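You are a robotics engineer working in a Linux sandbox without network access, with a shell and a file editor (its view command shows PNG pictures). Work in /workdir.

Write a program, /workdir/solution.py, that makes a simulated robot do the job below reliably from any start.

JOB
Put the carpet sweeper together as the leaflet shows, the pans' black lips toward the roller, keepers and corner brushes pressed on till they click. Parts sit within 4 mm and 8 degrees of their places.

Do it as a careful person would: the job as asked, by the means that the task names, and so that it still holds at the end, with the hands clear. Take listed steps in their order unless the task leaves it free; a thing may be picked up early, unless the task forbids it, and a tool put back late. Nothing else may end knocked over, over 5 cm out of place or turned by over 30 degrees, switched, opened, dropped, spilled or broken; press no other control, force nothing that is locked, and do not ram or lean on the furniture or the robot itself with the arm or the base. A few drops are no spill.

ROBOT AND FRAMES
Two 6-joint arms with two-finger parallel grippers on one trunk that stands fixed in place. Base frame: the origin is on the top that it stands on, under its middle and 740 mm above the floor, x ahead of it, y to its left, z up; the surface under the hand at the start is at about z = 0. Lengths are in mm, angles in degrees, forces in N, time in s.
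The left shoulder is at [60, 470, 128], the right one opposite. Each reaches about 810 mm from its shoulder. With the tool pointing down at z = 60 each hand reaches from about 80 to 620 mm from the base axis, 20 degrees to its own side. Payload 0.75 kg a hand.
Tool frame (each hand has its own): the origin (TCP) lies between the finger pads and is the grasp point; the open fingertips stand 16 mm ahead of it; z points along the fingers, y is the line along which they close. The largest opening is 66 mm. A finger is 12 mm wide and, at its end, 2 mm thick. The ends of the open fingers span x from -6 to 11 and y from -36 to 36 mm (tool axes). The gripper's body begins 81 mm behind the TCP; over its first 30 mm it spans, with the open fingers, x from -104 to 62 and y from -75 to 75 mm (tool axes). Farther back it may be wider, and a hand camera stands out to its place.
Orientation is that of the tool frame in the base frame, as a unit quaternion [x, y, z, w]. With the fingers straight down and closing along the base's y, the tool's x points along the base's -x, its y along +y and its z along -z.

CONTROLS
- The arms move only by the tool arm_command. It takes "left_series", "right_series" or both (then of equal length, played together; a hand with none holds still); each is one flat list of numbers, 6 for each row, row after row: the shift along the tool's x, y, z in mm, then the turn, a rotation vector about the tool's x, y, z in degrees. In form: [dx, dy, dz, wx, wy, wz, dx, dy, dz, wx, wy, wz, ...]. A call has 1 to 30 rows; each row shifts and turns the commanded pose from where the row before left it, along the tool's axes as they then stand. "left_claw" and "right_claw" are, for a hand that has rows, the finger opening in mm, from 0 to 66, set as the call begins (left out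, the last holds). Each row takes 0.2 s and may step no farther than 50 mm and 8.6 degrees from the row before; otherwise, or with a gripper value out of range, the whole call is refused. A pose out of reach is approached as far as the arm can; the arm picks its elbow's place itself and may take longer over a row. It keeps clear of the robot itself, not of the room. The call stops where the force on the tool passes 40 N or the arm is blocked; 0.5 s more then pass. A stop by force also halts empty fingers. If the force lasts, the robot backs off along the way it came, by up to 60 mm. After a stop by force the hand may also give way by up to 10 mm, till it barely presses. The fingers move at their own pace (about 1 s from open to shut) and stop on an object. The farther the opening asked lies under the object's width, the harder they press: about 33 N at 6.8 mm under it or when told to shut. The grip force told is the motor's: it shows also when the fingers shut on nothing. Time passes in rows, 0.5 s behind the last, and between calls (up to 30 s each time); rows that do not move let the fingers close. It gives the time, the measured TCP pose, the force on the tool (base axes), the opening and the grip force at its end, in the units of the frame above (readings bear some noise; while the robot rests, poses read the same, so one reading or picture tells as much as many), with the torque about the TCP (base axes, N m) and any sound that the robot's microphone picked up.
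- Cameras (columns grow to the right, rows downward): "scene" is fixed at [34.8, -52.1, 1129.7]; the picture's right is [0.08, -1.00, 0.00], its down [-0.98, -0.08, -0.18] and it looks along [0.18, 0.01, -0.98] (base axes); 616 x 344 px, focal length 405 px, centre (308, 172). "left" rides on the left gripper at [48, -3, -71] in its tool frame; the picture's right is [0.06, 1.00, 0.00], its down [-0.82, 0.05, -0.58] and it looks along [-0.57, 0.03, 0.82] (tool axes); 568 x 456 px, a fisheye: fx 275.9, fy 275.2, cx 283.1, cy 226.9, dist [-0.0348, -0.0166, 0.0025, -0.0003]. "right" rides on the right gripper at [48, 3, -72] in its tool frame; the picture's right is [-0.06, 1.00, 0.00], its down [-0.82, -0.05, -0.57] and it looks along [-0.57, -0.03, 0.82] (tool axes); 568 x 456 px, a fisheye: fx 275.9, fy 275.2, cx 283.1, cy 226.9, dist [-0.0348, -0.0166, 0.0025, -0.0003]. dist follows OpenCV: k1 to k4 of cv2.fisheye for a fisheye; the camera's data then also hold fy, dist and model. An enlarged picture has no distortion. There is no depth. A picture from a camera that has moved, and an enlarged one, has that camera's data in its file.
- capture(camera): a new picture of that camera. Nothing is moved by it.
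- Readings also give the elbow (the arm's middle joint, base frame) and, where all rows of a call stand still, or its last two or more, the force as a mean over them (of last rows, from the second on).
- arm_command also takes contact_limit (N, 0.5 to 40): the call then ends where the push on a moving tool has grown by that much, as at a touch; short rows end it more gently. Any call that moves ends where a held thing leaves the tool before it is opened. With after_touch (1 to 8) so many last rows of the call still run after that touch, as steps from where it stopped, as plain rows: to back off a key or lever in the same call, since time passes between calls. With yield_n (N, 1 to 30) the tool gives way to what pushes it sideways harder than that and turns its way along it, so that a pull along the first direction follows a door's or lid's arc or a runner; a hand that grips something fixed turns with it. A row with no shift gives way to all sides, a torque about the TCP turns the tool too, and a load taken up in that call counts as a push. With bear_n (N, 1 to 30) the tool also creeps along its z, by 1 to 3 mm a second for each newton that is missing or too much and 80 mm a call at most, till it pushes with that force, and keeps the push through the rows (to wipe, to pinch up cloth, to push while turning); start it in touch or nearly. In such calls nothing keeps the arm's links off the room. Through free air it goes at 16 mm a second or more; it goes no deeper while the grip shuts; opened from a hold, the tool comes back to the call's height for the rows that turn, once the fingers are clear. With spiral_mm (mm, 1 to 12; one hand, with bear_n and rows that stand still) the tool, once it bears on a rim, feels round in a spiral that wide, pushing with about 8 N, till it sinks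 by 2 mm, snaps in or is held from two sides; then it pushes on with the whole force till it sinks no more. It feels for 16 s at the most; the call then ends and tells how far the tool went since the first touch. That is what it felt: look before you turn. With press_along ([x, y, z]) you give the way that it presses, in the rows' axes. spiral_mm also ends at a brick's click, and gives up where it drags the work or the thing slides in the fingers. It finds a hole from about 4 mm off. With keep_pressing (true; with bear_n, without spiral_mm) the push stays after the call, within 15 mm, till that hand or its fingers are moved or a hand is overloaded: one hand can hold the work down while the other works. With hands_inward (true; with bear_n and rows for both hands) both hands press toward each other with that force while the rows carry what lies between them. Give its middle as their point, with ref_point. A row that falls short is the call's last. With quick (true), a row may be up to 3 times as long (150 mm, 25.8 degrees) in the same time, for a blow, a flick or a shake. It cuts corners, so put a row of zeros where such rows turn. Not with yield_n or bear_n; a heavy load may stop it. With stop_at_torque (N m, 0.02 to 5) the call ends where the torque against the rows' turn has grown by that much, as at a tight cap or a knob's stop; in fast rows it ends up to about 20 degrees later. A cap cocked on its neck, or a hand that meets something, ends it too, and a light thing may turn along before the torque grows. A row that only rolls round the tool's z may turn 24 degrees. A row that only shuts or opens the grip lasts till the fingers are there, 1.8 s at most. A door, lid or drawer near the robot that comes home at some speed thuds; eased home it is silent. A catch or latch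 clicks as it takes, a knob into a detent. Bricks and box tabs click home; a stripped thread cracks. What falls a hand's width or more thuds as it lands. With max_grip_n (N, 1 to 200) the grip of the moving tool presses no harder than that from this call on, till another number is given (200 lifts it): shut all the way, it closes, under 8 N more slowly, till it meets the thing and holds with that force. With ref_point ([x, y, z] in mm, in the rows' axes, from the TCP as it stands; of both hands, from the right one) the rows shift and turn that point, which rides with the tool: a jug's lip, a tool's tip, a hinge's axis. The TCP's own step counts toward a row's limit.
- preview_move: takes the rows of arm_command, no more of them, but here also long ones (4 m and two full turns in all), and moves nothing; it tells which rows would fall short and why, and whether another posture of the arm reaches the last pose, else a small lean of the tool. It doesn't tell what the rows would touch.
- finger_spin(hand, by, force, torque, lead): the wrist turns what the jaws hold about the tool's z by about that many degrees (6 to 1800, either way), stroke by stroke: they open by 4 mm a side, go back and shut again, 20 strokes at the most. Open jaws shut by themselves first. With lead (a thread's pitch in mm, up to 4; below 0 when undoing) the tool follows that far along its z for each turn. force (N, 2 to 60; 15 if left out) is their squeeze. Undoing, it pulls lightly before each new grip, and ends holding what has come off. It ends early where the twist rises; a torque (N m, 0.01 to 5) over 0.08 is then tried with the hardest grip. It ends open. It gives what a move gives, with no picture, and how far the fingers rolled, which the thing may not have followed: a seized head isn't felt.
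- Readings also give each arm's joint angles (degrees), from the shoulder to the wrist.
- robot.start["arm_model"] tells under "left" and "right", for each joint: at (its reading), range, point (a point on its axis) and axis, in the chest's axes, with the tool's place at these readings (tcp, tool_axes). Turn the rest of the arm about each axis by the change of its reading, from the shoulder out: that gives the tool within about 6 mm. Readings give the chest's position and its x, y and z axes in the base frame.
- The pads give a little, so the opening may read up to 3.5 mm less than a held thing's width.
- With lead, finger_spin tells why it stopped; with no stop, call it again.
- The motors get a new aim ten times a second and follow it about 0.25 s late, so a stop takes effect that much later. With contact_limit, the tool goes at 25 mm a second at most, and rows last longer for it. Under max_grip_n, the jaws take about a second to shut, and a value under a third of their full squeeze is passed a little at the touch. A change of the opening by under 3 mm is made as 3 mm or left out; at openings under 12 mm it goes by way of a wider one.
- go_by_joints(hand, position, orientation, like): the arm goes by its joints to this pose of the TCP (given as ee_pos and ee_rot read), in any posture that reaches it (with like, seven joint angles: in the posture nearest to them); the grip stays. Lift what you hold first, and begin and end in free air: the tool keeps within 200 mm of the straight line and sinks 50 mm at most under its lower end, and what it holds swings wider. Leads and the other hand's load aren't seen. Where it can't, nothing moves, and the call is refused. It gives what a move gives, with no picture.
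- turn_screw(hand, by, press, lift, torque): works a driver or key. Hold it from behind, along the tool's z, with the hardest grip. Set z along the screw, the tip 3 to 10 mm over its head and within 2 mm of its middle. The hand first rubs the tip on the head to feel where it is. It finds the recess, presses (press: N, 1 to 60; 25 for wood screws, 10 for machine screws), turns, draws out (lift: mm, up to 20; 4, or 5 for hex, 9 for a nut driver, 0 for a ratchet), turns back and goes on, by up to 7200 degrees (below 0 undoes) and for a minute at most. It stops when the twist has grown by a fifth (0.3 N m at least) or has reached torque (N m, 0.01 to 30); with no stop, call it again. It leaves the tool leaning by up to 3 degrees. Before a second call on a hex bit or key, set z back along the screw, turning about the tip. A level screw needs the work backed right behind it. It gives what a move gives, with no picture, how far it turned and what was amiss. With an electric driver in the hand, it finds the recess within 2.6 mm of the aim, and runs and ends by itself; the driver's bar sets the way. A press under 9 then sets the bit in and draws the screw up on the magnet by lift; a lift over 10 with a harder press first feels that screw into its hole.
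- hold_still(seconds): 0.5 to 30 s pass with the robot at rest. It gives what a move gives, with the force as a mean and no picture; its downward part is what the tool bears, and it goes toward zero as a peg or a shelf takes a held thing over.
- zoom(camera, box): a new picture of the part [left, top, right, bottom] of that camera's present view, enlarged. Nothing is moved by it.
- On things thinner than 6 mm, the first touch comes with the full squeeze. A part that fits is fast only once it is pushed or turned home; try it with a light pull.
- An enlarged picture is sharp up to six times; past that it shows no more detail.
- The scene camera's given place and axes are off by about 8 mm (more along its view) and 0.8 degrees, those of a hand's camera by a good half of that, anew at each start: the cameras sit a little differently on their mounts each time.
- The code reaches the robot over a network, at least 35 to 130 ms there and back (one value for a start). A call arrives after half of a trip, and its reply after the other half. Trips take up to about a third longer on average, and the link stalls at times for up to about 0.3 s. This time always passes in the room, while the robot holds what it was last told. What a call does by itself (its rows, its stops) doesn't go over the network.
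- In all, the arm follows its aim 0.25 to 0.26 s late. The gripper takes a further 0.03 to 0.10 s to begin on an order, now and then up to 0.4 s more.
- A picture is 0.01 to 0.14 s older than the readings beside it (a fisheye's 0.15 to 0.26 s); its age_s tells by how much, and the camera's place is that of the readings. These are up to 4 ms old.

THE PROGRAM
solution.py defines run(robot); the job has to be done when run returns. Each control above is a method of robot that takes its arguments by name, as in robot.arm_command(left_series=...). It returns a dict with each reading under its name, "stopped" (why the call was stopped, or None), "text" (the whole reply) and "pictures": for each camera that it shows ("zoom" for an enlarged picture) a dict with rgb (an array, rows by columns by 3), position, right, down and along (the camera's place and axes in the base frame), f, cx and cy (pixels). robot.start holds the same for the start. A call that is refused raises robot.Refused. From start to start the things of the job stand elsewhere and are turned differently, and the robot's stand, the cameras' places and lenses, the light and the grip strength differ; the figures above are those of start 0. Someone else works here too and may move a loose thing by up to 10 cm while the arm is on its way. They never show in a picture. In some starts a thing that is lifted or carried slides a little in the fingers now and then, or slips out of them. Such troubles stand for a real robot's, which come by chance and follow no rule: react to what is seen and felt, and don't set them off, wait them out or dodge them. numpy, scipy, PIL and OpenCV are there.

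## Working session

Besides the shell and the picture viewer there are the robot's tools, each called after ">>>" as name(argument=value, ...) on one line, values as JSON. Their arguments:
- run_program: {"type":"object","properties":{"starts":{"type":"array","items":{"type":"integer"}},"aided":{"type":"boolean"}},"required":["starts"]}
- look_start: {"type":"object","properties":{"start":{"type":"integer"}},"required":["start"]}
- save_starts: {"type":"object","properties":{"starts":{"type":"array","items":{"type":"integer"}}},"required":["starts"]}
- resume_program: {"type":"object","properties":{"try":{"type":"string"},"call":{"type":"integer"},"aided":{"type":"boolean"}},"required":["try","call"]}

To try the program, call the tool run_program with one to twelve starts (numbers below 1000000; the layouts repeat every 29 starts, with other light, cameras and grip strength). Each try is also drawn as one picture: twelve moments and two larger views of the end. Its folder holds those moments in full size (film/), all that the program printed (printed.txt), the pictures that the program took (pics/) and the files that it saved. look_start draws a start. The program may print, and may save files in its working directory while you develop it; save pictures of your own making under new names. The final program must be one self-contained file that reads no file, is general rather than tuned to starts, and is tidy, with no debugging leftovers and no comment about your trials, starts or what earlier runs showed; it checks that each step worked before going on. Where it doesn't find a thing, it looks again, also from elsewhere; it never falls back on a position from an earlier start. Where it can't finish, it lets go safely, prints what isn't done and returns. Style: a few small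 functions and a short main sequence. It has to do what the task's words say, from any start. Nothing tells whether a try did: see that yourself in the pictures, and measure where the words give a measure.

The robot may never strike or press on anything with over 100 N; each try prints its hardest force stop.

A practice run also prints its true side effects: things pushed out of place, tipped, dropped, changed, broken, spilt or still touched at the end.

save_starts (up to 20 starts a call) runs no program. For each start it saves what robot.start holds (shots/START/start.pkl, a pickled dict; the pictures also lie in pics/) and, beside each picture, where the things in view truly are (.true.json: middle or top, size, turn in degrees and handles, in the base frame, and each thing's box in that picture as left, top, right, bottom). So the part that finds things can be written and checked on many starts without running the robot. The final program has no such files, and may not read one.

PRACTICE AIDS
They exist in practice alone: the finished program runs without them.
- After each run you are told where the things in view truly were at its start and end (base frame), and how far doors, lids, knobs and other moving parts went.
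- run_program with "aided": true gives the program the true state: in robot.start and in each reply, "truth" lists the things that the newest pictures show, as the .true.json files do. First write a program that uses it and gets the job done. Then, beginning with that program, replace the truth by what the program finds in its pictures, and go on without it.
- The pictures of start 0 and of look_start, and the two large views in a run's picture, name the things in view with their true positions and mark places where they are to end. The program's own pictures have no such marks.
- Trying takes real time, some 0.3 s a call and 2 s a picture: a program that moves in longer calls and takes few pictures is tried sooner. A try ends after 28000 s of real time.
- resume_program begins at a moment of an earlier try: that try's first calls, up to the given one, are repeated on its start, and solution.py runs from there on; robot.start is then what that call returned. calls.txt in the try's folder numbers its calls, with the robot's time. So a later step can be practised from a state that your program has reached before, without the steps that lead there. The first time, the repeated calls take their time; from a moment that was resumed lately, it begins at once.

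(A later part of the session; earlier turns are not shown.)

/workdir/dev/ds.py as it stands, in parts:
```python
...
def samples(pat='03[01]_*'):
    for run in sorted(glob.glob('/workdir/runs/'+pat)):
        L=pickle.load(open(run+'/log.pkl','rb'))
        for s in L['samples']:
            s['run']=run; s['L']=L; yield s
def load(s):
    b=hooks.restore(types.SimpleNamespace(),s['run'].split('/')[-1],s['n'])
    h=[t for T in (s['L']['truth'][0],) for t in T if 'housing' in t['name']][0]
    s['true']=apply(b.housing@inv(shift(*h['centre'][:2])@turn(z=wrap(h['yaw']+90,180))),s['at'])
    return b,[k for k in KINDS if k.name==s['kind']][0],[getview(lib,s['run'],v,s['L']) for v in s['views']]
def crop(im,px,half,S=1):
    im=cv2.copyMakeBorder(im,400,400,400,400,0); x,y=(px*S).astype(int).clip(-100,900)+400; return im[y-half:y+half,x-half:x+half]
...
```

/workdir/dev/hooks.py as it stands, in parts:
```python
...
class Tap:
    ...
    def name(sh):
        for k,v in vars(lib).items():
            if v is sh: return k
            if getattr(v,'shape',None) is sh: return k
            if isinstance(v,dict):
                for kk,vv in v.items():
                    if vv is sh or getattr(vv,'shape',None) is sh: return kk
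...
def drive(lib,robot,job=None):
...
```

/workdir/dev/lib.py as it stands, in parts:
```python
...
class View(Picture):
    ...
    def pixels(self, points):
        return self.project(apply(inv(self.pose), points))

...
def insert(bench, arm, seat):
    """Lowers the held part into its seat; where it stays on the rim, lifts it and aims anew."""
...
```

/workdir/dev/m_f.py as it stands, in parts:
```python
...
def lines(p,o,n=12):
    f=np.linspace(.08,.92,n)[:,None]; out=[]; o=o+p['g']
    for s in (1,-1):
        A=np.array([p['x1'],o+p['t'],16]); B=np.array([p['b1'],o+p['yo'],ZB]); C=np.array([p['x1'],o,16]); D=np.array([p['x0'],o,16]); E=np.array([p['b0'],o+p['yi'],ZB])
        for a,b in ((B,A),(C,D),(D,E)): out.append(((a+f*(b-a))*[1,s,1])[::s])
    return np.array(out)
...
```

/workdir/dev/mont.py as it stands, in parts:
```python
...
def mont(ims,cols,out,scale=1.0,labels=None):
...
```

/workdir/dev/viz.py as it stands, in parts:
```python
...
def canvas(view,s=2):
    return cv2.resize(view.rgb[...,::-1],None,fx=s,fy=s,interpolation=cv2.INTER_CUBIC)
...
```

```bash
cd /workdir/dev; cat p9_job.py
```

```text
# ---------------------------------------------------------------- the bench and looking about on it

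GAP = 6.0  # room between an open finger and the part
TRAVEL, CARRY = 145.0, 85.0  # how high an empty hand and a load keep over the table
HOME = {side: downward([300, 470 * sign, 240]) for side, sign in SIDE.items()}
LOOKOUTS = [(480, 480), (480, 280), (480, 90), (290, 130), (70, 120), (70, 290), (280, 320), (260, 520)]


class Bench:
    """What is known of the things on the table, and the arms that work on them."""

    def __init__(self, robot):
        self.robot, self.arms = robot, {side: Arm(robot, side) for side in SIDE}
        self.housing, self.leaflet, self.parts, self.wood = None, None, [], None
        self.scene_error = np.eye(4)  # from where the scene camera shows the housing to where the hands find it

    def of(self, kind):
        return [part for part in self.parts if part.kind is kind]

    def loose(self, kind):
        return [part for part in self.of(kind) if part.seat is None]

    def in_seat(self, kind, seat):
        return next((part for part in self.of(kind) if part.seat == seat), None)

    def unfinished(self):
        """The seats that are still to be filled or pressed home, in the leaflet's order."""
        return [(kind, seat) for kind in KINDS for seat in range(len(kind.seats))
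                if not (part := self.in_seat(kind, seat)) or kind.stud and not part.clicked]

    def over_housing(self, points):
        return (np.abs(apply(inv(self.housing), points)[..., :2]) < [110, 130]).all(-1)

    @staticmethod
    def may_lie_at(point):
        return min(norm(point[:2] - shoulder(side)[:2]) for side in SIDE) > 108 and norm(point[:2]) > 50 and point[0] > -30

    def things(self, *left_out):
        return [(HOUSING, self.housing, 0.3)] + [(p.kind.shape, p.pose, 1.0) for p in self.parts if p not in left_out]

    def relief(self, *left_out):
        solids = [apply(pose, points) for shape, pose, _ in self.things(*left_out) for points in shape.solids]
        solids += [apply(self.leaflet, strip) for strip in LEAFLET_ZONE]
        return Relief(solids + FIXTURES, self.leaflet[0, 3] + 200)

    def use(self, side):
        """Gives an arm, with the other one out of its way."""
        for other, arm in self.arms.items():
            if other != side and norm(unstep(inv(HOME[other]) @ arm.tool())) > 30:
                self.travel(arm, HOME[other])
        return self.arms.get(side)

    def nearer_arm(self, part):
        return self.use("left" if part.pose[1, 3] > 0 else "right")

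    def travel(self, arm, goal, **options):
        """Goes up, across and down; by way of the free middle of the arm's side if the direct way is tight."""
        def lifted(pose):
            return within_reach(arm.side, shift(z=max(height - apply(pose, points)[:, 2].min(), 0)) @ pose)

        def tightness(poses):
            path = [q for a, b in zip(poses, poses[1:]) for q in arm.route(a, b)]
            return max(relief.crowding(apply(forward(arm.side, q), points)) for q in path)

        points, height = hand_points(OPEN), TRAVEL
        if arm.load:
            points, height = np.vstack([points, apply(arm.held, arm.load.kind.shape.p[::10])]), CARRY
        relief, up, over = self.relief(arm.load), lifted(arm.tool()), lifted(goal)
        middle = [shift(z=30) @ lifted(frame([260, 230 * SIDE[arm.side], 0], pose[:3, :3])) for pose in (up, over)]
        way = min([[up, over], [up, middle[0], over], [up, middle[1], over], [up, *middle, over]],
                  key=lambda poses: tightness(poses) + 0.1 * len(poses))
        arm.move(*way, goal, **options)

    def look_at(self, point, side, distance, slant=(0, 0)):
        """A hand's view of a point from above, as nearly as may be along a line of this slant."""
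        sights, _ = slants(point, range(-30, 31, 10))
        tools = sights @ shift(z=-distance) @ turn(y=10) @ shift(-48, 0, 71)
        costs = (8 + 40 * norm(slant)) * norm(sights[:, :2, 2] - slant) ** 2 + 0.2 * tools[:, 0, 0]
        arm = self.use(side)
        self.travel(arm, easiest(self.relief(), side, tools, costs, OPEN), opening=OPEN)
        return arm.look()

    def survey(self, wobble):
        """Views of the whole table."""
        places = [([x, y * SIDE[side], 20], side) for side in SIDE for x, y in LOOKOUTS]
        views = [self.look_at(place + RNG.uniform(-wobble, wobble, 3) * [1, 1, 0], side, 300) for place, side in places]
        self.wood = from_above(views, "wood", 0) > 0.5
        return views

    def look_round_about(self, point):
        """Views of a point from four sides."""
        side = "left" if point[1] > 0 else "right"
        return [self.look_at(point, side, 240, slant) for slant in 0.5 * unit(np.array([[1, 1], [1, -1], [-1, -1], [-1, 1]]))]

    def follow_housing(self, view, rough=True):
        """Corrects the housing's pose by a hand's view; tells whether it shows there."""
        for spread in [[2, 2, 2, 0.4, 0.4, 0.7], [5, 5, 3, 0.7, 0.7, 2], [14, 14, 4, 0.7, 0.7, 4]][rough:]:
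            pose, share = fit(HOUSING, self.housing, spread, [view], self.things()[1:], spread[0] > 2)
            if DEBUG: print('  housing', round(share,2), unstep(inv(self.housing)@pose).round(1))
            if share > 0.65:
                self.move_housing(pose)
                return True
        return False

    def move_housing(self, pose):
        for part in self.parts:
            if part.seat is not None:
                part.pose = pose @ inv(self.housing) @ part.pose
        self.housing = pose

    def housing_in_scene(self):
        """Where the scene camera shows the housing; the hands draw back if they hide it."""
        for back in (0, 80):
            for arm in self.arms.values():
                arm.move(within_reach(arm.side, shift(z=max(200 - arm.tool()[2, 3], 0)) @ arm.tool()),
                         shift(-back / 2, SIDE[arm.side] * back / 2) @ HOME[arm.side])
            pose = find_housing(View(self.robot.capture(camera="scene")["pictures"]["scene"]))
            if pose is not None:
                return self.scene_error @ pose
        raise GiveUp("the housing was not found")


def calibrate(bench):
    """Finds the housing and learns from it how far the arms' readings are off."""
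    for arm in bench.arms.values():
        arm.tie()
    for _ in range(3):
        with contextlib.suppress(Setback):
            housing, sightings, fingers = bench.housing_in_scene(), [], {}
            for arm in bench.arms.values():
                seen, fingers[arm] = sight_housing(arm, housing)
                sightings += seen
                arm.move(HOME[arm.side])
            moved = norm(unstep(inv(housing) @ bench.housing_in_scene()))
            if DEBUG: print('moved', moved, len(sightings))
            if moved < 4 and len(sightings) > 1.5 * len(SIGHTS):
                bench.housing, misses = solve_offsets(sightings, fingers, housing)
                bench.leaflet = shift(*bench.housing[:2, 3] + [200, 0])
                if DEBUG: print('cal', misses.round(1))
                if np.median(misses) < 2.5:
                    bench.scene_error = bench.housing @ inv(housing)
                    return
    raise GiveUp("the hands' cameras do not agree on the housing")


# How far a part may be from where it is thought to be: shifts and turns.
ROUGHLY, NEARLY, CLOSELY = ((5, 5, 3), (0.7, 0.7, 3)), ((2, 2, 2.5), (0.5, 0.5, 1)), ((1.5, 1.5, 1.5), (0.4, 0.4, 0.7))
SEATED, ASKEW = ((2, 2, 3), (2, 2, 2)), ((5, 5, 6), (7, 7, 7))
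GRIPPED, SLID = ((1, 0.3, 1), (0.7, 1, 0.4)), ((6, 0.3, 6), (2, 12, 2))  # these two in the tool's axes


def sight(bench, part, views, doubt, wider=ASKEW, axes=np.eye(4)):
    """Corrects a part's pose by some views, searching wider if it matches poorly; tells whether it shows there."""
    kind, guess, best = part.kind, part.pose, 0.0
    least = 0.15 if bench.over_housing(guess[:3, 3]) else 0.3
    for moves, turns in (doubt, wider):
        spread = kind.spread(inv(axes) @ guess, moves, turns)
        pose, share = fit(kind.shape, guess, spread, views, bench.things(part), rough=moves[0] > 2)
        if DEBUG: print('  part', round(share,2), round(likeness(kind, pose, views, bench.housing),2), unstep(inv(guess)@pose).round(1))
        if share > max(0.5, best + 0.1) and likeness(kind, pose, views, bench.housing) > least:
            part.pose, best = pose, share
        if best > 0.65:
            break
    return best > 0


def seat_of(bench, part, sideways, height, angle):
    """The seat in which the part lies, with neither end standing higher than this, or None."""
    for seat, pose in enumerate(part.kind.seats):
        errors = [unstep(inv(bench.housing @ pose) @ part.pose @ spin) for spin in part.kind.turns]
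        error = min(errors, key=lambda e: norm(e[3:]))
        rise = error[2] + 1.5 * part.kind.long * abs(error[3])
        if DEBUG and norm(error[:2]) < 20: print('  left', part.kind.name, seat, error.round(1))
        if norm(error[:2]) < sideways and -7 < rise < height and norm(error[3:] * part.kind.free) < angle:
            return seat
    return None


def plain_seat(bench, part, views):
    """The seat in which the views show the part beyond doubt, or None."""
    return seat_of(bench, part, 3, 4, 4) if sight(bench, part, views, SEATED) else None


def housing_views(bench, arm, point):
    """Views of a point of the housing from either side, each placed by the housing as it shows there."""
    point = apply(inv(bench.housing), point)
    for _ in range(2):
        views = []
        for sway in (-20, 20):
            bench.travel(arm, facing(arm.side, apply(bench.housing, point), 140, 10, sway), opening=OPEN)
            if bench.follow_housing(view := arm.look()):
                views.append(view.moved(inv(bench.housing)))
        if len(views) == 2:
            return [view.moved(bench.housing) for view in views]
        bench.move_housing(bench.housing_in_scene())
    raise Setback("the housing does not show where it was")


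def inspect(bench, arm, part):
    """Measures from two sides how a part lies in the housing; it is forgotten if it does not show there."""
    views = housing_views(bench, arm, part.pose[:3, 3])
    if sight(bench, part, views, SEATED):
        part.seat = seat_of(bench, part, 4, 6, 6)
    elif part.seat is None or likeness(part.kind, part.pose, views, bench.housing) < 0.2:
        bench.parts.remove(part)


def inspect_all(bench, kinds):
    """Makes sure that the fitted parts of these kinds are still in their seats."""
    views = housing_views(bench, bench.use("left"), apply(bench.housing, [0, 0, 40]))
    fitted = [part for part in bench.parts if part.kind in kinds and part.seat is not None]
    for part in [part for part in fitted if plain_seat(bench, part, views) != part.seat]:
        inspect(bench, bench.nearer_arm(part), part)


def look_around(bench, wobble):
    """Finds the leaflet and the loose parts afresh."""
    views = bench.survey(wobble)
    bench.parts = [part for part in bench.parts if part.seat is not None]
    if not any(bench.follow_housing(view) for view in best_views(views, bench.housing[:3, 3])):
        bench.move_housing(bench.housing_in_scene())
    pose, share = fit(LEAFLET, bench.leaflet, [30, 30, 0.5, 0.2, 0.2, 1.5],
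                      best_views(views, bench.leaflet[:3, 3], 4), bench.things())
    if DEBUG: print('leaflet', round(share,2), pose[:3,3].round())
    if share > 0.5:
        bench.leaflet = pose
    for kind in KINDS:
        if len(bench.of(kind)) < len(kind.seats):
            spot(bench, kind, views)
    for part in [part for part in bench.parts if part.seat is None and bench.over_housing(part.pose[:3, 3])]:
        inspect(bench, bench.nearer_arm(part), part)


# ---------------------------------------------------------------- the work

def which_way_up(bench, part, view):
    """Takes the part to lie the other way up if that explains more of the edges in the view."""
    def evidence(guess):
        shape, others = part.kind.shape, bench.things(part)
        pose, share = fit(shape, guess, part.kind.spread(guess, *ROUGHLY), [view], others)
        if DEBUG: print('  way up', round(share, 2), round((share - 0.6) * len(Edges(shape, pose, view, others).px)))
        return (share - 0.6) * len(Edges(shape, pose, view, others).px)

    part.pose = max(part.pose, part.pose @ turn(y=180), key=evidence)


def pick(bench, arm, part, grip):
    """Goes to the part by sight and takes hold of it."""
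    def aim(view, doubt, failure):
        if not sight(bench, part, [view], doubt):
            raise Lost(f"the {name} {failure}")
        if norm(unstep(inv(planned) @ part.pose)[3:]) > 12:
            raise Setback(f"the {name} lies otherwise than it seemed")
        return part.pose @ grip.tool

    name, planned = part.kind.name, part.pose
    bench.travel(arm, within_reach(arm.side, planned @ grip.tool @ STANDOFF), opening=OPEN)
    view = arm.look()
    if part.kind.stud:
        which_way_up(bench, part, view)
    arm.move(aim(view, ROUGHLY, "is not where it was") @ shift(z=-50), opening=grip.width + 2 * GAP)
    arm.move(aim(arm.look(), NEARLY, "has been moved"), pace=10, rest=True, contact_limit=22)
    arm.settle(aim(arm.look(), CLOSELY, "is not between the fingers"), FINGERTIPS, 0.7)
    held = at_tips(turn(x=grip.roll)) @ inv(arm.tool()) @ part.pose
    arm.set_fingers(0)
    if DEBUG: print('  grip', arm.opening(), arm.reading[arm.side+'_grasp_force'], unstep(inv(held@grip.tool)).round(1))
    if not 0.9 * grip.width - 3 < arm.opening() < grip.width + 2.5:
        raise Lost(f"the fingers missed the {name}")
    arm.load, arm.held, arm.heard = part, shift(y=-apply(held @ grip.tool, FINGERTIPS)[1]) @ held, ""


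def check_hold(bench, arm):
    """Looks how the held part lies in the fingers now; gives the view."""
    if not arm.holds():
        raise Lost(f"the {arm.load.kind.name} slipped out of the fingers")
    view = arm.look()
    arm.load.pose = view.tool @ arm.held
    if DEBUG: print('  held', arm.opening())
    sight(bench, arm.load, [view], GRIPPED, SLID, view.tool)
    arm.held = inv(view.tool) @ arm.load.pose
    return view


def let_go(arm):
    """Opens a little, so that the fingers do not wedge, and draws back to where the camera shows the part."""
    arm.load = None
    arm.set_fingers(np.clip(arm.opening() + GAP + 1, 12, OPEN))
    arm.move(within_reach(arm.side, arm.tool() @ shift(z=-30), 595), pace=10)
    arm.move(within_reach(arm.side, arm.tool() @ shift(10, 0, -55)), opening=OPEN)


def carry(bench, arm, pose):
    bench.travel(arm, within_reach(arm.side, pose @ inv(arm.held)))


def put_down(bench, arm, goal, landing):
    """Sets the held part down by touch, to be taken anew where it lands."""
    part = arm.load
    carry(bench, arm, shift(z=35) @ goal)
    check_hold(bench, arm)
    arm.move(shift(z=5) @ goal @ inv(arm.held), pace=8, rest=True)
    arm.lower((arm.tool() @ arm.held - goal)[2, 3] + 3, arm.held[:3, 3])
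    part.pose = arm.tool() @ arm.held @ inv(goal) @ landing
    if DEBUG: print('  down', unstep(inv(landing)@part.pose).round(1), arm.reading[arm.side+'_force'])
    let_go(arm)
    if not sight(bench, part, [arm.look()], ROUGHLY):
        raise Lost(f"the {part.kind.name} did not stay where it was put")


FEELERS = [(0, 0), (0, 0), (1.2, 0), (-1.2, 0), (0, 1.5), (0, -1.5)]  # the aim's offsets, try by try


def insert(bench, arm, seat):
    """Lowers the held part into its seat; where it stays on the rim, lifts it and aims anew."""
    part, kind = arm.load, arm.load.kind

    def above(height, feeler=(0, 0)):
        return bench.housing @ shift(*feeler, height) @ seat

    def height():
        return (arm.tool() @ arm.held - above(0))[2, 3]

    near = False
    for feeler in FEELERS:
        if not near:
            carry(bench, arm, above(60))
            near = bench.follow_housing(check_hold(bench, arm))
        if near:
            arm.move(above(kind.depth + 4) @ inv(arm.held), pace=10, rest=True)
            near = bench.follow_housing(check_hold(bench, arm), rough=False)
        if not near:
            bench.move_housing(bench.housing_in_scene())
            continue
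        arm.settle(above(kind.depth + 3, feeler) @ inv(arm.held), arm.held[:3, 3])
        if DEBUG: print('  hover', unstep(inv(above(0))@arm.tool()@arm.held).round(1))
        if height() > kind.depth + 8:
            break
        arm.lower(height() + 2, arm.held[:3, 3])
        if DEBUG: print('  down', unstep(inv(above(0))@arm.tool()@arm.held).round(1), arm.reading[arm.side+'_force'])
        bench.follow_housing(check_hold(bench, arm), rough=False)
        if DEBUG: print('  seat', unstep(inv(above(0))@part.pose).round(1))
        if height() < min(kind.depth - 5, 6) or "snap" in arm.heard:
            return
    raise Setback(f"the {kind.name} does not go into its place")


def check_seat(bench, arm, part):
    """Sees whether the part that has just been let go lies in a seat."""
    if bench.follow_housing(view := arm.look()):
        part.seat = plain_seat(bench, part, [view])
    if part.seat is None:
        inspect(bench, arm, part)
    if part not in bench.parts:
        raise Lost(f"the {part.kind.name} is not in its place")
    if part.seat is None:
        raise Setback(f"the {part.kind.name} does not lie well in its place")


def press_home(bench, arm, part):
    """Presses on the part with the shut fingers, harder each time, till it clicks."""
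    tools, leans = slants(apply(part.pose, part.kind.stud), range(-30, 31, 5))
    tools = np.array([tool @ shift(*-FINGERTIPS) @ shift(x=lean / 6) for tool, lean in zip(tools, leans)])
    roll = np.abs(joints_for(arm.side, tools)[:, 5] - arm.joints()[5])
    touch = easiest(bench.relief(part), arm.side, tools, (leans / 20) ** 2 + roll / 200, 0)
    above = within_reach(arm.side, shift(z=45) @ touch)
    for force in (18, 24, 30):
        arm.move(above, shift(z=7) @ touch, pace=15, opening=0, rest=True)
        arm.settle(shift(z=5) @ touch, FINGERTIPS, 0.8)
        arm.lower(7.9, FINGERTIPS)
        if DEBUG: print('  tips', offset(touch, arm.tool(), FINGERTIPS).round(1), arm.reading[arm.side+'_force'], touch[:3,2].round(2))
        try:
            arm.press(force)
        finally:
            part.clicked = "snap" in arm.heard
        arm.move(above, pace=15)
        if part.clicked:
            return
    raise Setback(f"the {part.kind.name} does not click")


def bring(bench, leg, seat):
    """Carries out one leg of a part's way to its seat; a part that cannot get on is set aside."""
    part, arm, goal = leg.part, bench.use(leg.side), inv(bench.housing) @ leg.goal
    pick(bench, arm, part, leg.grip)
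    origin = part.pose
    try:
        arm.move(shift(z=45) @ arm.tool(), pace=10)
        if not leg.final:
            return put_down(bench, arm, leg.goal, leg.landing)
        insert(bench, arm, goal)
    except Setback as why:
        if DEBUG: print('  setback', why)
        if not arm.holds():
            raise Lost(str(why))
        place = resting_place(bench, arm, origin)
        put_down(bench, arm, place, place)
        raise
    if part.kind.stud and "snap" in arm.heard:
        part.seat, part.clicked = seat, True
    let_go(arm)
    if not part.clicked:
        check_seat(bench, arm, part)
    if part.kind.stud:
        press_home(bench, arm, part)


def draw_back(bench):
    """Takes the hands away from whatever they were doing; a load is first lowered onto what is below it."""
    for arm in bench.arms.values():
        with contextlib.suppress(Setback):
            if arm.load and arm.holds():
                arm.lower(arm.tool()[2, 3], FINGERTIPS)
            if arm.asked < OPEN:
                let_go(arm)


def fill_seat(bench, kind, seat):
    """Fits a part into a seat; after a setback it tries another grip, and looks about if the part is lost."""
    shunned, searches = np.zeros((len(SIDE), len(kind.grips))), 0
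    for _ in range(20):
        if (kind, seat) not in bench.unfinished():
            return
        if DEBUG: print(kind.name, seat, bench.robot.n); checkpoint(bench)
        leg = None
        try:
            if part := bench.in_seat(kind, seat):
                inspect(bench, arm := bench.nearer_arm(part), part)
                if bench.in_seat(kind, seat):
                    arm.heard = ""
                    press_home(bench, arm, part)
            elif bench.loose(kind):
                leg = plan(bench, kind, seat, shunned)
                bring(bench, leg, seat)
            elif searches < 6:
                searches += 1
                look_around(bench, 25 * min(searches - 1, 2))
            else:
                raise GiveUp(f"a {kind.name} was not found")
        except Setback as why:
            print(f"{kind.name}: {why}; trying again")
            draw_back(bench)
            if leg:
                shunned[leg.choice] += 2
            if isinstance(why, Lost) or not leg:
                bench.parts = [part for part in bench.parts if part.kind is not kind or part.seat is not None]
    raise GiveUp(f"a {kind.name} would not go into its place")


def assemble(bench, kinds, unsecured):
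    """Fills the seats of these kinds in order, then makes sure that no unsecured part has come out meanwhile."""
    for _ in range(3):
        for kind, seat in bench.unfinished():
            if kind in kinds:
                fill_seat(bench, kind, seat)
        if DEBUG: print('inspect', bench.robot.n); checkpoint(bench)
        with contextlib.suppress(Setback):
            inspect_all(bench, unsecured)
            if not any(kind in kinds for kind, _ in bench.unfinished()):
                return
    raise GiveUp("the parts do not stay in their places")


def run(robot):
    bench = Bench(robot)
    try:
        calibrate(bench)
        assemble(bench, KINDS[:-1], unsecured=[ROLLER, COMB, PAN, WHEEL])
        assemble(bench, KINDS, unsecured=[PAN])
    except (GiveUp, robot.Refused) as why:
        print(f"Stopped: {why}")
    with contextlib.suppress(Setback, robot.Refused):
        draw_back(bench)
        if bench.housing is not None:
            bench.use(None)
    left = [f"{kind.name} {seat + 1}" for kind, seat in bench.unfinished()]
    print("Not done: " + ", ".join(left) if left else "The sweeper is put together.")
```

```bash
cd /workdir/dev; cat hooks.py ds.py dropset.py viz.py ed.py build.sh; cat ../solution.py
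```

```text
"""dev only: numbers the pictures, logs fits and truth."""
import sys,pickle,time
sys.path.insert(0,'/workdir/dev')
import numpy as np
np.set_printoptions(precision=2,suppress=True,linewidth=200)
LOG=dict(views={},fits=[],truth={},calls=[],notes=[])
class Tap:
    def __init__(s,robot): s._r=robot; s.n=0; s.start=robot.start; s.Refused=robot.Refused; s.mark(robot.start); s.last=robot.start
    def mark(s,r):
        for k,p in r.get('pictures',{}).items(): p['id']=f'{s.n:03d}_{k}'
        if r.get('truth'): LOG['truth'][s.n]=r['truth']
    def __getattr__(s,name):
        f=getattr(s._r,name)
        def call(**k):
            r=f(**k); s.n+=1; s.mark(r)
            LOG['calls'].append((s.n,name,{a:b for a,b in k.items() if 'series' not in a},{a:b for a,b in r.items() if a not in('pictures','truth')}))
            if 'time' in r: s.last=r
            return r
        return call
def install(lib,robot):
    tap=Tap(robot); init=lib.View.__init__; fit=lib.fit; LOG['tap']=None
    def vinit(v,p,*a): init(v,p,*a); v.id=p.get('id')
    lib.View.__init__=vinit
    def name(sh):
        for k,v in vars(lib).items():
            if v is sh: return k
            if getattr(v,'shape',None) is sh: return k
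                for kk,vv in v.items():
                    if vv is sh or getattr(vv,'shape',None) is sh: return kk
    def lfit(shape,guess,spread,views,*a,**k):
        T,q=fit(shape,guess,spread,views,*a,**k)
        LOG['fits'].append(dict(n=tap.n,shape=name(shape),guess=guess,spread=spread,pose=T,share=q,views=[(v.id,v.pose,getattr(v,'tool',None),getattr(v,'opening',None),v.cast) for v in views]))
        return T,q
    lib.fit=lfit
    if hasattr(lib,'Arm'):
        pv=lib.Arm.place_view
        def lpv(a,v):
            r=pv(a,v); LOG['views'][v.id]=dict(pose=v.pose,tool=v.tool,opening=v.opening,cast=v.cast,q=v.read_joints,side=a.side); return r
        lib.Arm.place_view=lpv
        sd=lib.Arm.send
        def lsd(a,*x,**k):
            sd(a,*x,**k); LOG.setdefault('cmd',[]).append((tap.n,a.side,a.command,a.read_pose(),a.reading[a.side+'_force'],a.reading[a.side+'_torque']))
        lib.Arm.send=lsd
    return tap
def save(**k): LOG.update(k); pickle.dump(LOG,open('log.pkl','wb'))

class _P(pickle.Pickler):
    def persistent_id(s,o):
        import lib
        if isinstance(o,Tap): return 'robot'
        if isinstance(o,lib.Kind): return o.name
def checkpoint(bench):
    with open(f'ck_{bench.robot.n}.pkl','wb') as f: _P(f).dump(bench)
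def restore(robot,run,n):
    import lib,glob
    class U(pickle.Unpickler):
        def persistent_load(s,k): return robot if k=='robot' else [x for x in lib.KINDS if x.name==k][0]
    robot.n=n; b=U(open(f'/workdir/runs/{run}/ck_{n}.pkl','rb')).load()
    return b
def drive(lib,robot,job=None):
    import traceback
    robot=install(lib,robot); sys.stdout=open('out.txt','w',1); benches=[]; init=lib.Bench.__init__
    def binit(b,r): init(b,r); benches.append(b)
    lib.Bench.__init__=binit
    try:
        if job: job(robot,benches)
        else: lib.run(robot)
    except Exception: traceback.print_exc(file=sys.stdout)
    bench=benches[0]; save(H=bench.housing,arms={h:(a.offsets,a.mount,a.camera) for h,a in bench.arms.items()}); sys.stdout=sys.__stdout__
    print(''.join(l.replace('; trying again','')[:80].rstrip()+'\n' for l in open('out.txt') if 'again' in l or l.startswith(('Stopped','Not done','The sw','Trace')) or 'Error' in l)[-1100:],robot.n,'calls')
def practise_drops(lib,plan,seed=0):
    """dev only: lets the n-th final carry of a kind fall on the way, to practise the recovery. plan: {(kind name, n): share of the way}"""
    count={}; insert=lib.insert
    def my_insert(bench,arm,seat):
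        name=arm.load.kind.name; count[name]=count.get(name,0)+1; f=plan.get((name,count[name]))
        if f is None: return insert(bench,arm,seat)
        follow=arm.follow
        def cut(path,**k):
            del arm.follow; n=max(1,min(int(len(path)*f),len(path)-1)); print('DROP',name,bench.robot.n)
            follow(path[:n],learn=False); follow(path[n-1:n+1],learn=False,opening=66); arm.set_fingers(0)
            raise lib.Setback('dropped for practice')
        arm.follow=cut; lib.carry(bench,arm,bench.housing@lib.shift(z=60)@seat)
    lib.insert=my_insert
import lib,glob,pickle,hooks,types,aid,sys,time
from lib import *
from viz import *
def samples(pat='03[01]_*'):
    for run in sorted(glob.glob('/workdir/runs/'+pat)):
        L=pickle.load(open(run+'/log.pkl','rb'))
        for s in L['samples']:
            s['run']=run; s['L']=L; yield s
def load(s):
    b=hooks.restore(types.SimpleNamespace(),s['run'].split('/')[-1],s['n'])
    h=[t for T in (s['L']['truth'][0],) for t in T if 'housing' in t['name']][0]
    s['true']=apply(b.housing@inv(shift(*h['centre'][:2])@turn(z=wrap(h['yaw']+90,180))),s['at'])
    return b,[k for k in KINDS if k.name==s['kind']][0],[getview(lib,s['run'],v,s['L']) for v in s['views']]
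def crop(im,px,half,S=1):
    im=cv2.copyMakeBorder(im,400,400,400,400,0); x,y=(px*S).astype(int).clip(-100,900)+400; return im[y-half:y+half,x-half:x+half]
if __name__=='__main__':
    ims=[];lab=[]
    for i,s in enumerate(samples()):
        b,k,vs=load(s); v=vs[0]; ims.append(crop(canvas(v,1),v.pixels([s['true']])[0],90)); lab.append(f"{i} {k.name[:3]} {s['truth']['tilt']}")
    mont(ims,10,'/workdir/out/a.png',1,lab)
import hooks,lib,pickle,aid
from lib import *
def job(robot,benches):
    seed=int(abs(robot.start['left_ee_pos'][0]*10)); rng=np.random.default_rng(seed)
    bench=Bench(robot); calibrate(bench); look_around(bench,0); S=hooks.LOG['samples']=[]
    first=FIRST
    for kind,seat in bench.unfinished():
        if kind in KINDS[:first]: fill_seat(bench,kind,seat)
    def things(): return hooks.LOG['truth'][max(hooks.LOG['truth'])]
    for kind,seat in bench.unfinished():
        try:
            leg=plan(bench,kind,seat,np.zeros((2,len(kind.grips)))); arm=bench.use(leg.side); part=leg.part
            pick(bench,arm,part,leg.grip); arm.move(shift(z=45)@arm.tool(),pace=10)
            follow=arm.follow; f=rng.uniform(.5,1.15)
            def cut(path,**k):
                del arm.follow; n=max(1,min(int(len(path)*f),len(path)-1))
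                follow(path[:n],learn=False); follow(path[n-1:n+1],learn=False,opening=66)
            arm.follow=cut; carry(bench,arm,bench.housing@shift(z=60)@kind.seats[seat] if rng.random()<.7 and leg.final else shift(*rng.uniform(-100,100,2))@bench.housing@shift(z=100)@turn(z=heading(part.pose[:2,1])-90))
            at=(arm.tool()@arm.held)[:3,3]; arm.load=None; bench.parts.remove(part)
            robot.hold_still(seconds=2.0); bench.look_at(at*[1,1,0]+[0,0,30],arm.side,300)
            old=[p.pose[:3,3] for p in bench.of(kind)]+[s['at'] for s in S if s['kind']==kind.name]
            ts=[t for t in things() if aid.kind_of(t) is kind and all(norm(np.subtract(t['centre'],o))>16 for o in old)]
            if not ts: print('SAMPLE',kind.name,'out of view again'); continue
            t=min(ts,key=lambda t:norm(np.subtract(t['centre'],at)))
            aim=np.r_[np.array(t['centre'][:2])+rng.uniform(-15,15,2),30]
            views=bench.look_round_about(aim); hooks.checkpoint(bench)
            S.append(dict(kind=kind.name,at=np.array(t['centre']),truth=t,aim=aim,drop=at,views=[v.id for v in views],n=robot.n,all=things()))
            print('SAMPLE',kind.name,at.round(),t['centre'],t['yaw'],t['tilt'])
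        except Setback as why:
            print('skip',kind.name,why); draw_back(bench)
            if bench.loose(kind): bench.parts.remove(leg.part if leg.part in bench.parts else bench.loose(kind)[0])
        except ValueError: pass
import cv2,numpy as np,pickle,json,os
from mont import mont
np.set_printoptions(precision=2,suppress=True,linewidth=200)
def loadpic(f):
    j=json.load(open(f.replace('.png','.json'))); j['rgb']=cv2.imread(f)[...,::-1].copy(); return j
def canvas(view,s=2):
    return cv2.resize(view.rgb[...,::-1],None,fx=s,fy=s,interpolation=cv2.INTER_CUBIC)
def dots(im,px,s=2,col=(0,255,0),r=1):
    for i,(u,v) in enumerate(px):
        if abs(u)<5000 and abs(v)<5000:
            c=col if isinstance(col,tuple) else tuple(int(x) for x in col[i])
            cv2.circle(im,(int(((u+.5)*s-.5)*16),int(((v+.5)*s-.5)*16)),int(r*16),c,-1,cv2.LINE_AA,4)
    return im
def overlay(lib,view,items,s=1.5,others=()):
    im=canvas(view,s)
    for k,(sh,T) in enumerate(items):
        e=lib.Edges(sh,T,view,[o for o in others if o[0] is not sh or not np.allclose(o[1],T)])
        if len(e.px): dots(im,e.px,s,np.where(e.outline[:,None],(0,255,0),(255,255,0)) if k==0 else (255,0,255),r=.6)
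    return im
def getview(lib,run,vid,L=None,pose=None):
    L=L or pickle.load(open(f'{run}/log.pkl','rb'))
    v=lib.View(loadpic(picfile(run,vid,L))); v.id=vid
    d=L['views'].get(vid)
    if d:
        v.balance(d['cast']); v.pose,v.tool,v.opening,v.read_joints,v.side=d['pose'],d['tool'],d['opening'],d['q'],d['side']
        v.hidden=[(lib.FINGER,v.tool@s@lib.shift(y=v.opening/2),1.0) for s in (np.eye(4),lib.MIRROR)]
    return v
def picfile(run,vid,L):
    import glob
    if vid.startswith('000'): return f'{run}/pics/{vid}.png'
    fs=sorted((f for f in glob.glob(run+'/pics/*.png') if not os.path.basename(f).startswith('000')),key=lambda f:int(os.path.basename(f).split('_')[0]))
    ns=[c[0] for c in L['calls'] if c[1] in('capture','zoom')]
    return fs[len(fs)-len(ns)+ns.index(int(vid.split('_')[0]))]
def sub(f,a,b,n=1):
    f='/workdir/dev/'+f; s=open(f).read(); assert a in s,(f,a); open(f,'w').write(s.replace(a,b) if n==0 else s.replace(a,b,n))
def between(f,a,b,new):
    f='/workdir/dev/'+f; s=open(f).read(); i=s.index(a); j=s.index(b,i) if b else len(s); open(f,'w').write(s[:i]+new+s[j:])
#!/bin/bash
cd /workdir/dev; cat p[0-9]_*.py > lib.py
import sys; sys.path.insert(0,'/workdir/dev')
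import hooks,lib,dropset
lib.DEBUG=1; lib.checkpoint=hooks.checkpoint; dropset.FIRST=3
def run(robot):
    hooks.drive(lib,robot,dropset.job)
```

```bash
cd /workdir/dev; cat > final.py <<'EOF'
"""Builds the single-file program from the parts, without the debugging lines."""
import glob,re,sys
src=''.join(open(f).read() for f in sorted(glob.glob('/workdir/dev/p[0-9]_*.py')))
out=[]
for l in src.split('\n'):
    if l.strip()=='DEBUG=0': continue
    if l.strip().startswith('if DEBUG'):
        if out[-1].strip().startswith('except') : out.append(l[:len(l)-len(l.lstrip())]+'pass#X')
        continue
    if out and out[-1].endswith('pass#X'):
        ind=len(out[-1])-len(out[-1].lstrip())
        if l.strip() and len(l)-len(l.lstrip())==ind: out.pop()
        else: out[-1]=out[-1][:-2]
    out.append(l)
open(sys.argv[1] if len(sys.argv)>1 else '/workdir/solution.py','w').write('\n'.join(out))
EOF
cat > devdriver.py <<'EOF'
import sys; sys.path.insert(0,'/workdir/dev')
import hooks,lib
lib.DEBUG=1; lib.checkpoint=hooks.checkpoint
def run(robot):
    hooks.drive(lib,robot)
EOF
python final.py; grep -n "DEBUG\|checkpoint\|pass" ../solution.py; python -c "
import sys; sys.path.insert(0,'/workdir'); import solution"; wc ../solution.py; mkdir -p bak/c6; cp p*.py bak/c6/
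```

```text
546:        # Glare and blur make a thing look fatter or thinner; that is solved for as well, lest it pass for distance.
792:            pass
 1564  9619 76273 ../solution.py
```

>>> run_program(starts=[67,74])

```text
start 67: the program ran to its end; ended at 1104 s after 677 calls; force stops 0; side effects: none; picture: runs/032_start67/film.png
truly, at the start (base frame, mm): carpet sweeper housing middle [338.0, -5.0, 24.0], turned -90.0 degrees; brush roller middle [467.0, 300.0, 29.0], turned -90.0 degrees; sweeper comb middle [403.0, 300.0, 31.0], turned -90.0 degrees; dust pan middle [286.0, -511.0, 26.0], turned -169.0 degrees; sweeper wheel middle [309.0, -214.0, 31.0], turned -90.0 degrees; sweeper wheel middle [309.0, -278.0, 31.0], turned -90.0 degrees; sweeper comb middle [358.0, 300.0, 31.0], turned -90.0 degrees; dust pan middle [388.0, -310.0, 30.0], turned -90.0 degrees; sweeper wheel middle [309.0, -342.0, 31.0], turned -90.0 degrees; sweeper wheel middle [309.0, -406.0, 31.0], turned -90.0 degrees; axle keeper middle [223.0, 168.0, 15.0], turned 106.0 degrees; corner brush middle [500.0, -95.0, 12.0], turned 96.0 degrees; corner brush middle [200.0, -163.0, 12.0], turned -5.0 degrees; axle keeper middle [185.0, 326.0, 12.0], turned -14.0 degrees; corner brush middle [136.0, -44.0, 12.0], turned 134.0 degrees; corner brush middle [153.0, -301.0, 12.0], turned -16.0 degrees
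truly, at the end (base frame, mm): carpet sweeper housing middle [338.0, -5.0, 24.0], turned -90.0 degrees; brush roller middle [339.0, -7.0, 38.0], turned -90.0 degrees; sweeper comb middle [368.0, -6.0, 35.0], turned 90.0 degrees; dust pan middle [265.0, -6.0, 31.0], turned 90.0 degrees; sweeper wheel middle [287.0, -115.0, 36.0], turned -90.0 degrees; sweeper wheel middle [391.0, -116.0, 36.0], turned 90.0 degrees; sweeper comb middle [309.0, -6.0, 35.0], turned -90.0 degrees; dust pan middle [410.0, -4.0, 31.0], turned -90.0 degrees; sweeper wheel middle [391.0, 105.0, 36.0], turned 90.0 degrees; sweeper wheel middle [286.0, 107.0, 36.0], turned 90.0 degrees; axle keeper middle [338.0, 85.0, 48.0], turned 91.0 degrees; corner brush middle [246.0, 106.0, 50.0], turned 61.0 degrees; corner brush middle [431.0, -116.0, 50.0], turned -172.0 degrees; axle keeper middle [338.0, -95.0, 48.0], turned 90.0 degrees; corner brush middle [431.0, 106.0, 50.0], turned 152.0 degrees; corner brush middle [246.0, -116.0, 50.0], turned -77.0 degrees
comb: the comb does not go into its place; trying again
keeper: the keeper lies otherwise than it seemed; trying again
The sweeper is put together.

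start 74: the program ran to its end; ended at 1264 s after 767 calls; force stops 0; side effects: none; picture: runs/032_start74/film.png
truly, at the start (base frame, mm): carpet sweeper housing middle [338.0, -5.0, 24.0], turned -91.0 degrees; brush roller middle [468.0, 300.0, 29.0], turned -90.0 degrees; sweeper comb middle [403.0, 300.0, 31.0], turned -90.0 degrees; dust pan middle [475.0, -310.0, 30.0], turned -90.0 degrees; sweeper wheel middle [309.0, -214.0, 31.0], turned -90.0 degrees; sweeper wheel middle [309.0, -278.0, 31.0], turned -90.0 degrees; sweeper comb middle [358.0, 300.0, 31.0], turned -90.0 degrees; dust pan middle [388.0, -310.0, 30.0], turned -90.0 degrees; sweeper wheel middle [309.0, -342.0, 31.0], turned -90.0 degrees; sweeper wheel middle [309.0, -406.0, 31.0], turned -90.0 degrees; axle keeper middle [164.0, 178.0, 12.0], turned -169.0 degrees; corner brush middle [486.0, -90.0, 12.0], turned -66.0 degrees; corner brush middle [162.0, -82.0, 12.0], turned -139.0 degrees; axle keeper middle [196.0, 365.0, 14.0], turned 120.0 degrees; corner brush middle [145.0, -235.0, 12.0], turned 79.0 degrees; corner brush middle [577.0, -257.0, 12.0], turned -104.0 degrees
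truly, at the end (base frame, mm): carpet sweeper housing middle [338.0, -5.0, 24.0], turned -91.0 degrees; brush roller middle [338.0, -3.0, 38.0], turned 89.0 degrees; sweeper comb middle [308.0, -6.0, 35.0], turned -91.0 degrees; dust pan middle [412.0, -5.0, 31.0], turned -91.0 degrees; sweeper wheel middle [284.0, -115.0, 36.0], turned 90.0 degrees; sweeper wheel middle [391.0, 105.0, 36.0], turned -90.0 degrees; sweeper comb middle [369.0, -6.0, 35.0], turned -91.0 degrees; dust pan middle [266.0, -5.0, 31.0], turned 90.0 degrees; sweeper wheel middle [287.0, 108.0, 36.0], turned -91.0 degrees; sweeper wheel middle [389.0, -116.0, 36.0], turned -90.0 degrees; axle keeper middle [339.0, 85.0, 48.0], turned 90.0 degrees; corner brush middle [244.0, -115.0, 50.0], turned 82.0 degrees; corner brush middle [429.0, -117.0, 50.0], turned 40.0 degrees; axle keeper middle [337.0, -95.0, 48.0], turned -90.0 degrees; corner brush middle [432.0, 105.0, 50.0], turned 108.0 degrees; corner brush middle [247.0, 107.0, 50.0], turned -120.0 degrees
comb: the comb does not go into its place; trying again
wheel: stopped in row 6 (right hand): the held thing left the tool; the commanded pose is now the measured one; trying again
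The sweeper is put together.
```

```bash
cd /workdir; cp solution.py dev/safe_032.py; grep -l "left the tool\|slipped out" runs/*/out.txt runs/*/printed.txt 2>/dev/null; for f in $(grep -l "left the tool\|slipped out" runs/*/out.txt); do echo == $f; grep -B3 -A1 "left the tool\|slipped out" $f | cut -c1-160 | head -14; done; grep -n -B4 -A3 "left the tool" runs/032_start74/calls.txt | cut -c1-220
```

```text
runs/020_start24/out.txt
runs/025_start2/out.txt
runs/025_start3/out.txt
runs/027_start2/out.txt
runs/028_start2/out.txt
runs/028_start9/out.txt
runs/029_start38/out.txt
runs/027_start2/printed.txt
runs/028_start2/printed.txt
runs/028_start9/printed.txt
runs/029_start38/printed.txt
runs/032_start74/printed.txt
== runs/020_start24/out.txt
  part 0.79 0.76 [-0.5 -1.5  1.7  0.  -0.   0.4]
  part 0.69 0.73 [-1.   0.   0.8 -0.   0.   0.3]
  grip 38.2 33.1 [-0.  -0.2  0.3  0.1 -0.1  0.1]
roller: the roller slipped out of the fingers; looking again
 spot roller []
== runs/025_start2/out.txt
  part 0.91 0.72 [-0.4 -0.9  1.5  0.1  0.1 -0. ]
  grip 20.6 33.1 [-0.5 -0.1 -0.2  0.2  0.   0.1]
  HEARD pop
  setback stopped in row 27 (left hand): the held thing left the tool; the commanded pose is now the measured one
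corner brush: stopped in row 27 (left hand): the held thing left the tool; the commanded pose is now the measured one; trying again
corner brush 3 690
--
  housing 0.2 [ 0.7 -9.   1.1  0.3  0.1  0.4]
  housing 0.35 [-29.  -13.3  -1.8  -0.   -0.1   3.3]
  HEARD thud
  setback stopped in row 30 (left hand): the held thing left the tool; the commanded pose is now the measured one
corner brush: stopped in row 30 (left hand): the held thing left the tool; the commanded pose is now the measured one; trying again
corner brush 3 896
== runs/025_start3/out.txt
  part 0.78 0.93 [0.3 0.5 1.1 0.1 0.  0.1]
  grip 14.2 27.4 [-0.3 -0.  -0.4  0.  -0.   0. ]
  HEARD thud
  setback stopped in row 17 (left hand): the held thing left the tool; the commanded pose is now the measured one
wheel: stopped in row 17 (left hand): the held thing left the tool; the commanded pose is now the measured one; trying again
wheel 3 861
== runs/027_start2/out.txt
  part 0.9 0.87 [ 0.9 -0.1 -0.3 -0.1  0.2 -0.1]
  part 0.72 0.7 [ 0.  -0.3  0.3  0.2 -0.2  0. ]
  grip 30.8 32.4 [ 0.   0.  -0.7 -0.8  0.4 -0.5]
keeper: stopped in row 5 (left hand): the held thing left the tool; the commanded pose is now the measured one; trying again
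keeper 1 810
== runs/028_start2/out.txt
  part 0.75 0.51 [ 0.4  0.3 -0.2  0.   0.  -0.2]
  part 0.71 0.39 [ 0.3  0.8 -0.  -0.  -0.   0.5]
  grip 39.8 32.8 [-0.6 -0.1  0.3  0.9  0.4 -0.1]
  setback stopped in row 12 (left hand): the held thing left the tool; the commanded pose is now the measured one
roller: stopped in row 12 (left hand): the held thing left the tool; the commanded pose is now the measured one; trying again
roller 0 91
== runs/028_start9/out.txt
  part 0.93 0.87 [ 0.1  0.8  0.4  0.1 -0.3  0.1]
  part 0.85 0.8 [-0.5  0.8  0.3  0.  -0.1 -0.1]
  grip 10.2 33.0 [ 0.5 -0.5  0.6  0.  -0.2 -0.3]
  setback stopped in row 2 (right hand): the held thing left the tool; the commanded pose is now the measured one
keeper: stopped in row 2 (right hand): the held thing left the tool; the commanded pose is now the measured one; trying again
keeper 1 598
--
  part 0.92 0.88 [-0.2  0.1 -0.3  0.1  0.2  0.2]
  part 0.85 0.83 [ 0.2 -0.3  0.4  0.2  0.2 -0. ]
  grip 10.7 32.9 [-0.4 -0.2  0.8 -0.2 -0.6 -0.1]
  setback stopped in row 9 (right hand): the held thing left the tool; the commanded pose is now the measured one
keeper: stopped in row 9 (right hand): the held thing left the tool; the commanded pose is now the measured one; trying again
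keeper 1 900
== runs/029_start38/out.txt
  part 0.71 0.57 [ 0.5 -0.4  0.6  0.   0.   0.5]
  part 0.71 0.57 [ 0.1 -0.2  0.1 -0.1 -0.   0.7]
  grip 41.0 33.2 [ 1.8  1.5 -1.   1.8 -1.6 -1. ]
  setback stopped in row 6 (left hand): the held thing left the tool; the commanded pose is now the measured one
roller: stopped in row 6 (left hand): the held thing left the tool; the commanded pose is now the measured one; trying again
roller 0 422
```

```bash
cd /workdir/dev; export OMP_NUM_THREADS=1 OPENBLAS_NUM_THREADS=1; ./build.sh; python - <<'EOF'
from ds import *
for i,s in enumerate(samples()):
    t=s['truth']; print(i,s['run'][-11:],s['kind'],'drop',s['drop'].round(),'at',t['centre'],t['yaw'],t['tilt'])
EOF
```

```text
0 030_start10 roller drop [370. 162. 106.] at [387.0, 205.0, 51.0] -88.0 27
1 030_start10 comb drop [302.  48. 111.] at [318.0, 84.0, 55.0] -95.0 19
2 030_start10 comb drop [324. 165. 111.] at [352.0, 197.0, 47.0] -84.0 56
3 030_start10 pan drop [418. -89. 113.] at [413.0, -126.0, 32.0] -91.0 9
4 030_start10 pan drop [240.  26. 114.] at [249.0, -42.0, 53.0] 48.0 27
5 030_start10 corner brush drop [357. -94.  98.] at [365.0, -155.0, 15.0] 176.0 86
6 030_start10 corner brush drop [250. -63.  98.] at [281.0, -147.0, 15.0] 81.0 88
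7 030_start10 wheel drop [178.  61.  99.] at [191.0, 48.0, 30.0] -93.0 34
8 030_start10 wheel drop [281. -58. 110.] at [291.0, -132.0, 24.0] -90.0 97
9 030_start10 wheel drop [210. -51.  95.] at [204.0, -175.0, 23.0] 42.0 109
10 030_start10 wheel drop [256. -11.  99.] at [263.0, -31.0, 90.0] -76.0 51
11 030_start10 keeper drop [285. 141. 106.] at [270.0, 53.0, 20.0] -123.0 170
12 030_start10 keeper drop [268.  -6. 105.] at [261.0, 42.0, 28.0] 55.0 84
13 030_start15 roller drop [319. -96.  97.] at [326.0, -97.0, 38.0] -92.0 11
14 030_start15 comb drop [278.  79. 109.] at [298.0, 105.0, 57.0] -91.0 9
15 030_start15 comb drop [189.  18.  97.] at [189.0, 23.0, 25.0] -92.0 0
16 030_start15 pan drop [397. -95.  89.] at [382.0, -76.0, 48.0] -89.0 30
17 030_start15 pan drop [416. -70. 110.] at [493.0, -122.0, 25.0] -82.0 151
18 030_start15 corner brush drop [ 413. -208.  109.] at [414.0, -211.0, 51.0] 122.0 0
19 030_start15 corner brush drop [ 286. -133.  105.] at [232.0, -146.0, 16.0] 0.0 86
20 030_start15 corner brush drop [ 227. -201.  108.] at [228.0, -203.0, 51.0] -92.0 0
21 030_start15 corner brush drop [252. -31. 113.] at [248.0, -70.0, 16.0] -30.0 87
22 030_start15 wheel drop [ 374. -206.  110.] at [380.0, -346.0, 23.0] -88.0 61
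23 030_start15 wheel drop [365. -12.  95.] at [346.0, -44.0, 72.0] -18.0 89
24 030_start15 wheel drop [ 285. -231.  112.] at [280.0, -296.0, 27.0] 25.0 79
25 030_start15 wheel drop [ 306. -319.  133.] at [330.0, -351.0, 29.0] -107.0 54
26 030_start15 keeper drop [316.  15. 107.] at [322.0, 140.0, 24.0] 0.0 86
27 030_start15 keeper drop [217. -48.  99.] at [256.0, -34.0, 41.0] -92.0 83
28 /030_start8 roller drop [314.  41. 107.] at [297.0, 35.0, 50.0] -71.0 98
29 /030_start8 comb drop [330.  66. 108.] at [331.0, 155.0, 37.0] -82.0 88
30 /030_start8 comb drop [310.  -7.  94.] at [373.0, -10.0, 19.0] -129.0 82
31 /030_start8 pan drop [ 440. -150.  113.] at [394.0, -188.0, 49.0] -91.0 30
32 /030_start8 pan drop [268.  -6.  90.] at [258.0, 9.0, 65.0] 109.0 59
33 /030_start8 corner brush drop [ 433. -120.  113.] at [517.0, -82.0, 11.0] 79.0 86
34 /030_start8 corner brush drop [304.  -5. 108.] at [249.0, -73.0, 18.0] -64.0 98
35 /030_start8 corner brush drop [ 249. -117.  110.] at [80.0, -126.0, 11.0] 100.0 86
36 /030_start8 wheel drop [263.  10.  93.] at [273.0, -1.0, 43.0] -143.0 90
37 /030_start8 wheel drop [259. -40.  98.] at [274.0, -62.0, 24.0] 179.0 106
38 /030_start8 wheel drop [ 304. -149.  109.] at [314.0, -155.0, 33.0] -89.0 43
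39 /030_start8 wheel drop [ 307. -119.  109.] at [345.0, -209.0, 29.0] 133.0 120
40 /030_start8 keeper drop [341.  84. 102.] at [268.0, 144.0, 29.0] -89.0 163
41 /030_start8 keeper drop [332.  66.  93.] at [279.0, 157.0, 37.0] 3.0 23
42 031_start12 corner brush drop [262. -29.  99.] at [247.0, -45.0, 55.0] -9.0 8
43 031_start12 corner brush drop [449. 127. 108.] at [513.0, 138.0, 11.0] -131.0 86
44 031_start12 corner brush drop [255. -91. 109.] at [253.0, -96.0, 51.0] 76.0 0
45 031_start12 corner brush drop [ 239. -101.   97.] at [220.0, -120.0, 12.0] -20.0 0
46 031_start12 wheel drop [ 378. -163.  109.] at [365.0, -191.0, 29.0] -92.0 10
47 031_start12 wheel drop [282.   6. 109.] at [303.0, -4.0, 60.0] -164.0 73
48 031_start12 wheel drop [298. -94.  95.] at [293.0, -97.0, 36.0] -91.0 11
49 031_start12 wheel drop [386. -61. 107.] at [386.0, -95.0, 50.0] -92.0 13
50 031_start12 keeper drop [290.  57.  99.] at [297.0, 84.0, 56.0] 91.0 8
51 031_start27 corner brush drop [ 412. -234.  110.] at [345.0, -202.0, 59.0] 7.0 139
52 031_start27 corner brush drop [367. -93. 108.] at [369.0, -229.0, 16.0] 74.0 86
53 031_start27 corner brush drop [ 321. -333.  105.] at [347.0, -344.0, 16.0] 25.0 0
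54 031_start27 corner brush drop [270. -91. 114.] at [267.0, -120.0, 54.0] 164.0 0
55 031_start27 wheel drop [ 366. -195.  108.] at [376.0, -232.0, 50.0] -103.0 48
56 031_start27 wheel drop [357. -57.  95.] at [487.0, -68.0, 25.0] -113.0 3
57 031_start27 wheel drop [ 279. -245.  110.] at [285.0, -262.0, 32.0] -95.0 42
58 031_start27 wheel drop [ 276. -257.  137.] at [258.0, -321.0, 23.0] 160.0 75
59 031_start27 keeper drop [336. -25. 106.] at [332.0, -24.0, 49.0] -94.0 0
60 031_start27 keeper drop [ 322. -206.  106.] at [310.0, -170.0, 61.0] -93.0 6
```

```bash
cd /workdir/dev; export OMP_NUM_THREADS=1 OPENBLAS_NUM_THREADS=1; python - <<'EOF'
from ds import *
ims=[];lab=[]
for i,s in enumerate(samples()):
    if i in (0,46,51,55,57,52):
        b,k,vs=load(s)
        for v in vs: ims.append(crop(canvas(v,2),v.pixels([s['true']])[0],170,2)); lab.append(f"{i} {k.name[:3]}")
mont(ims,4,'/workdir/out/a.png',1,lab)
EOF
```

```text
(no output)
```

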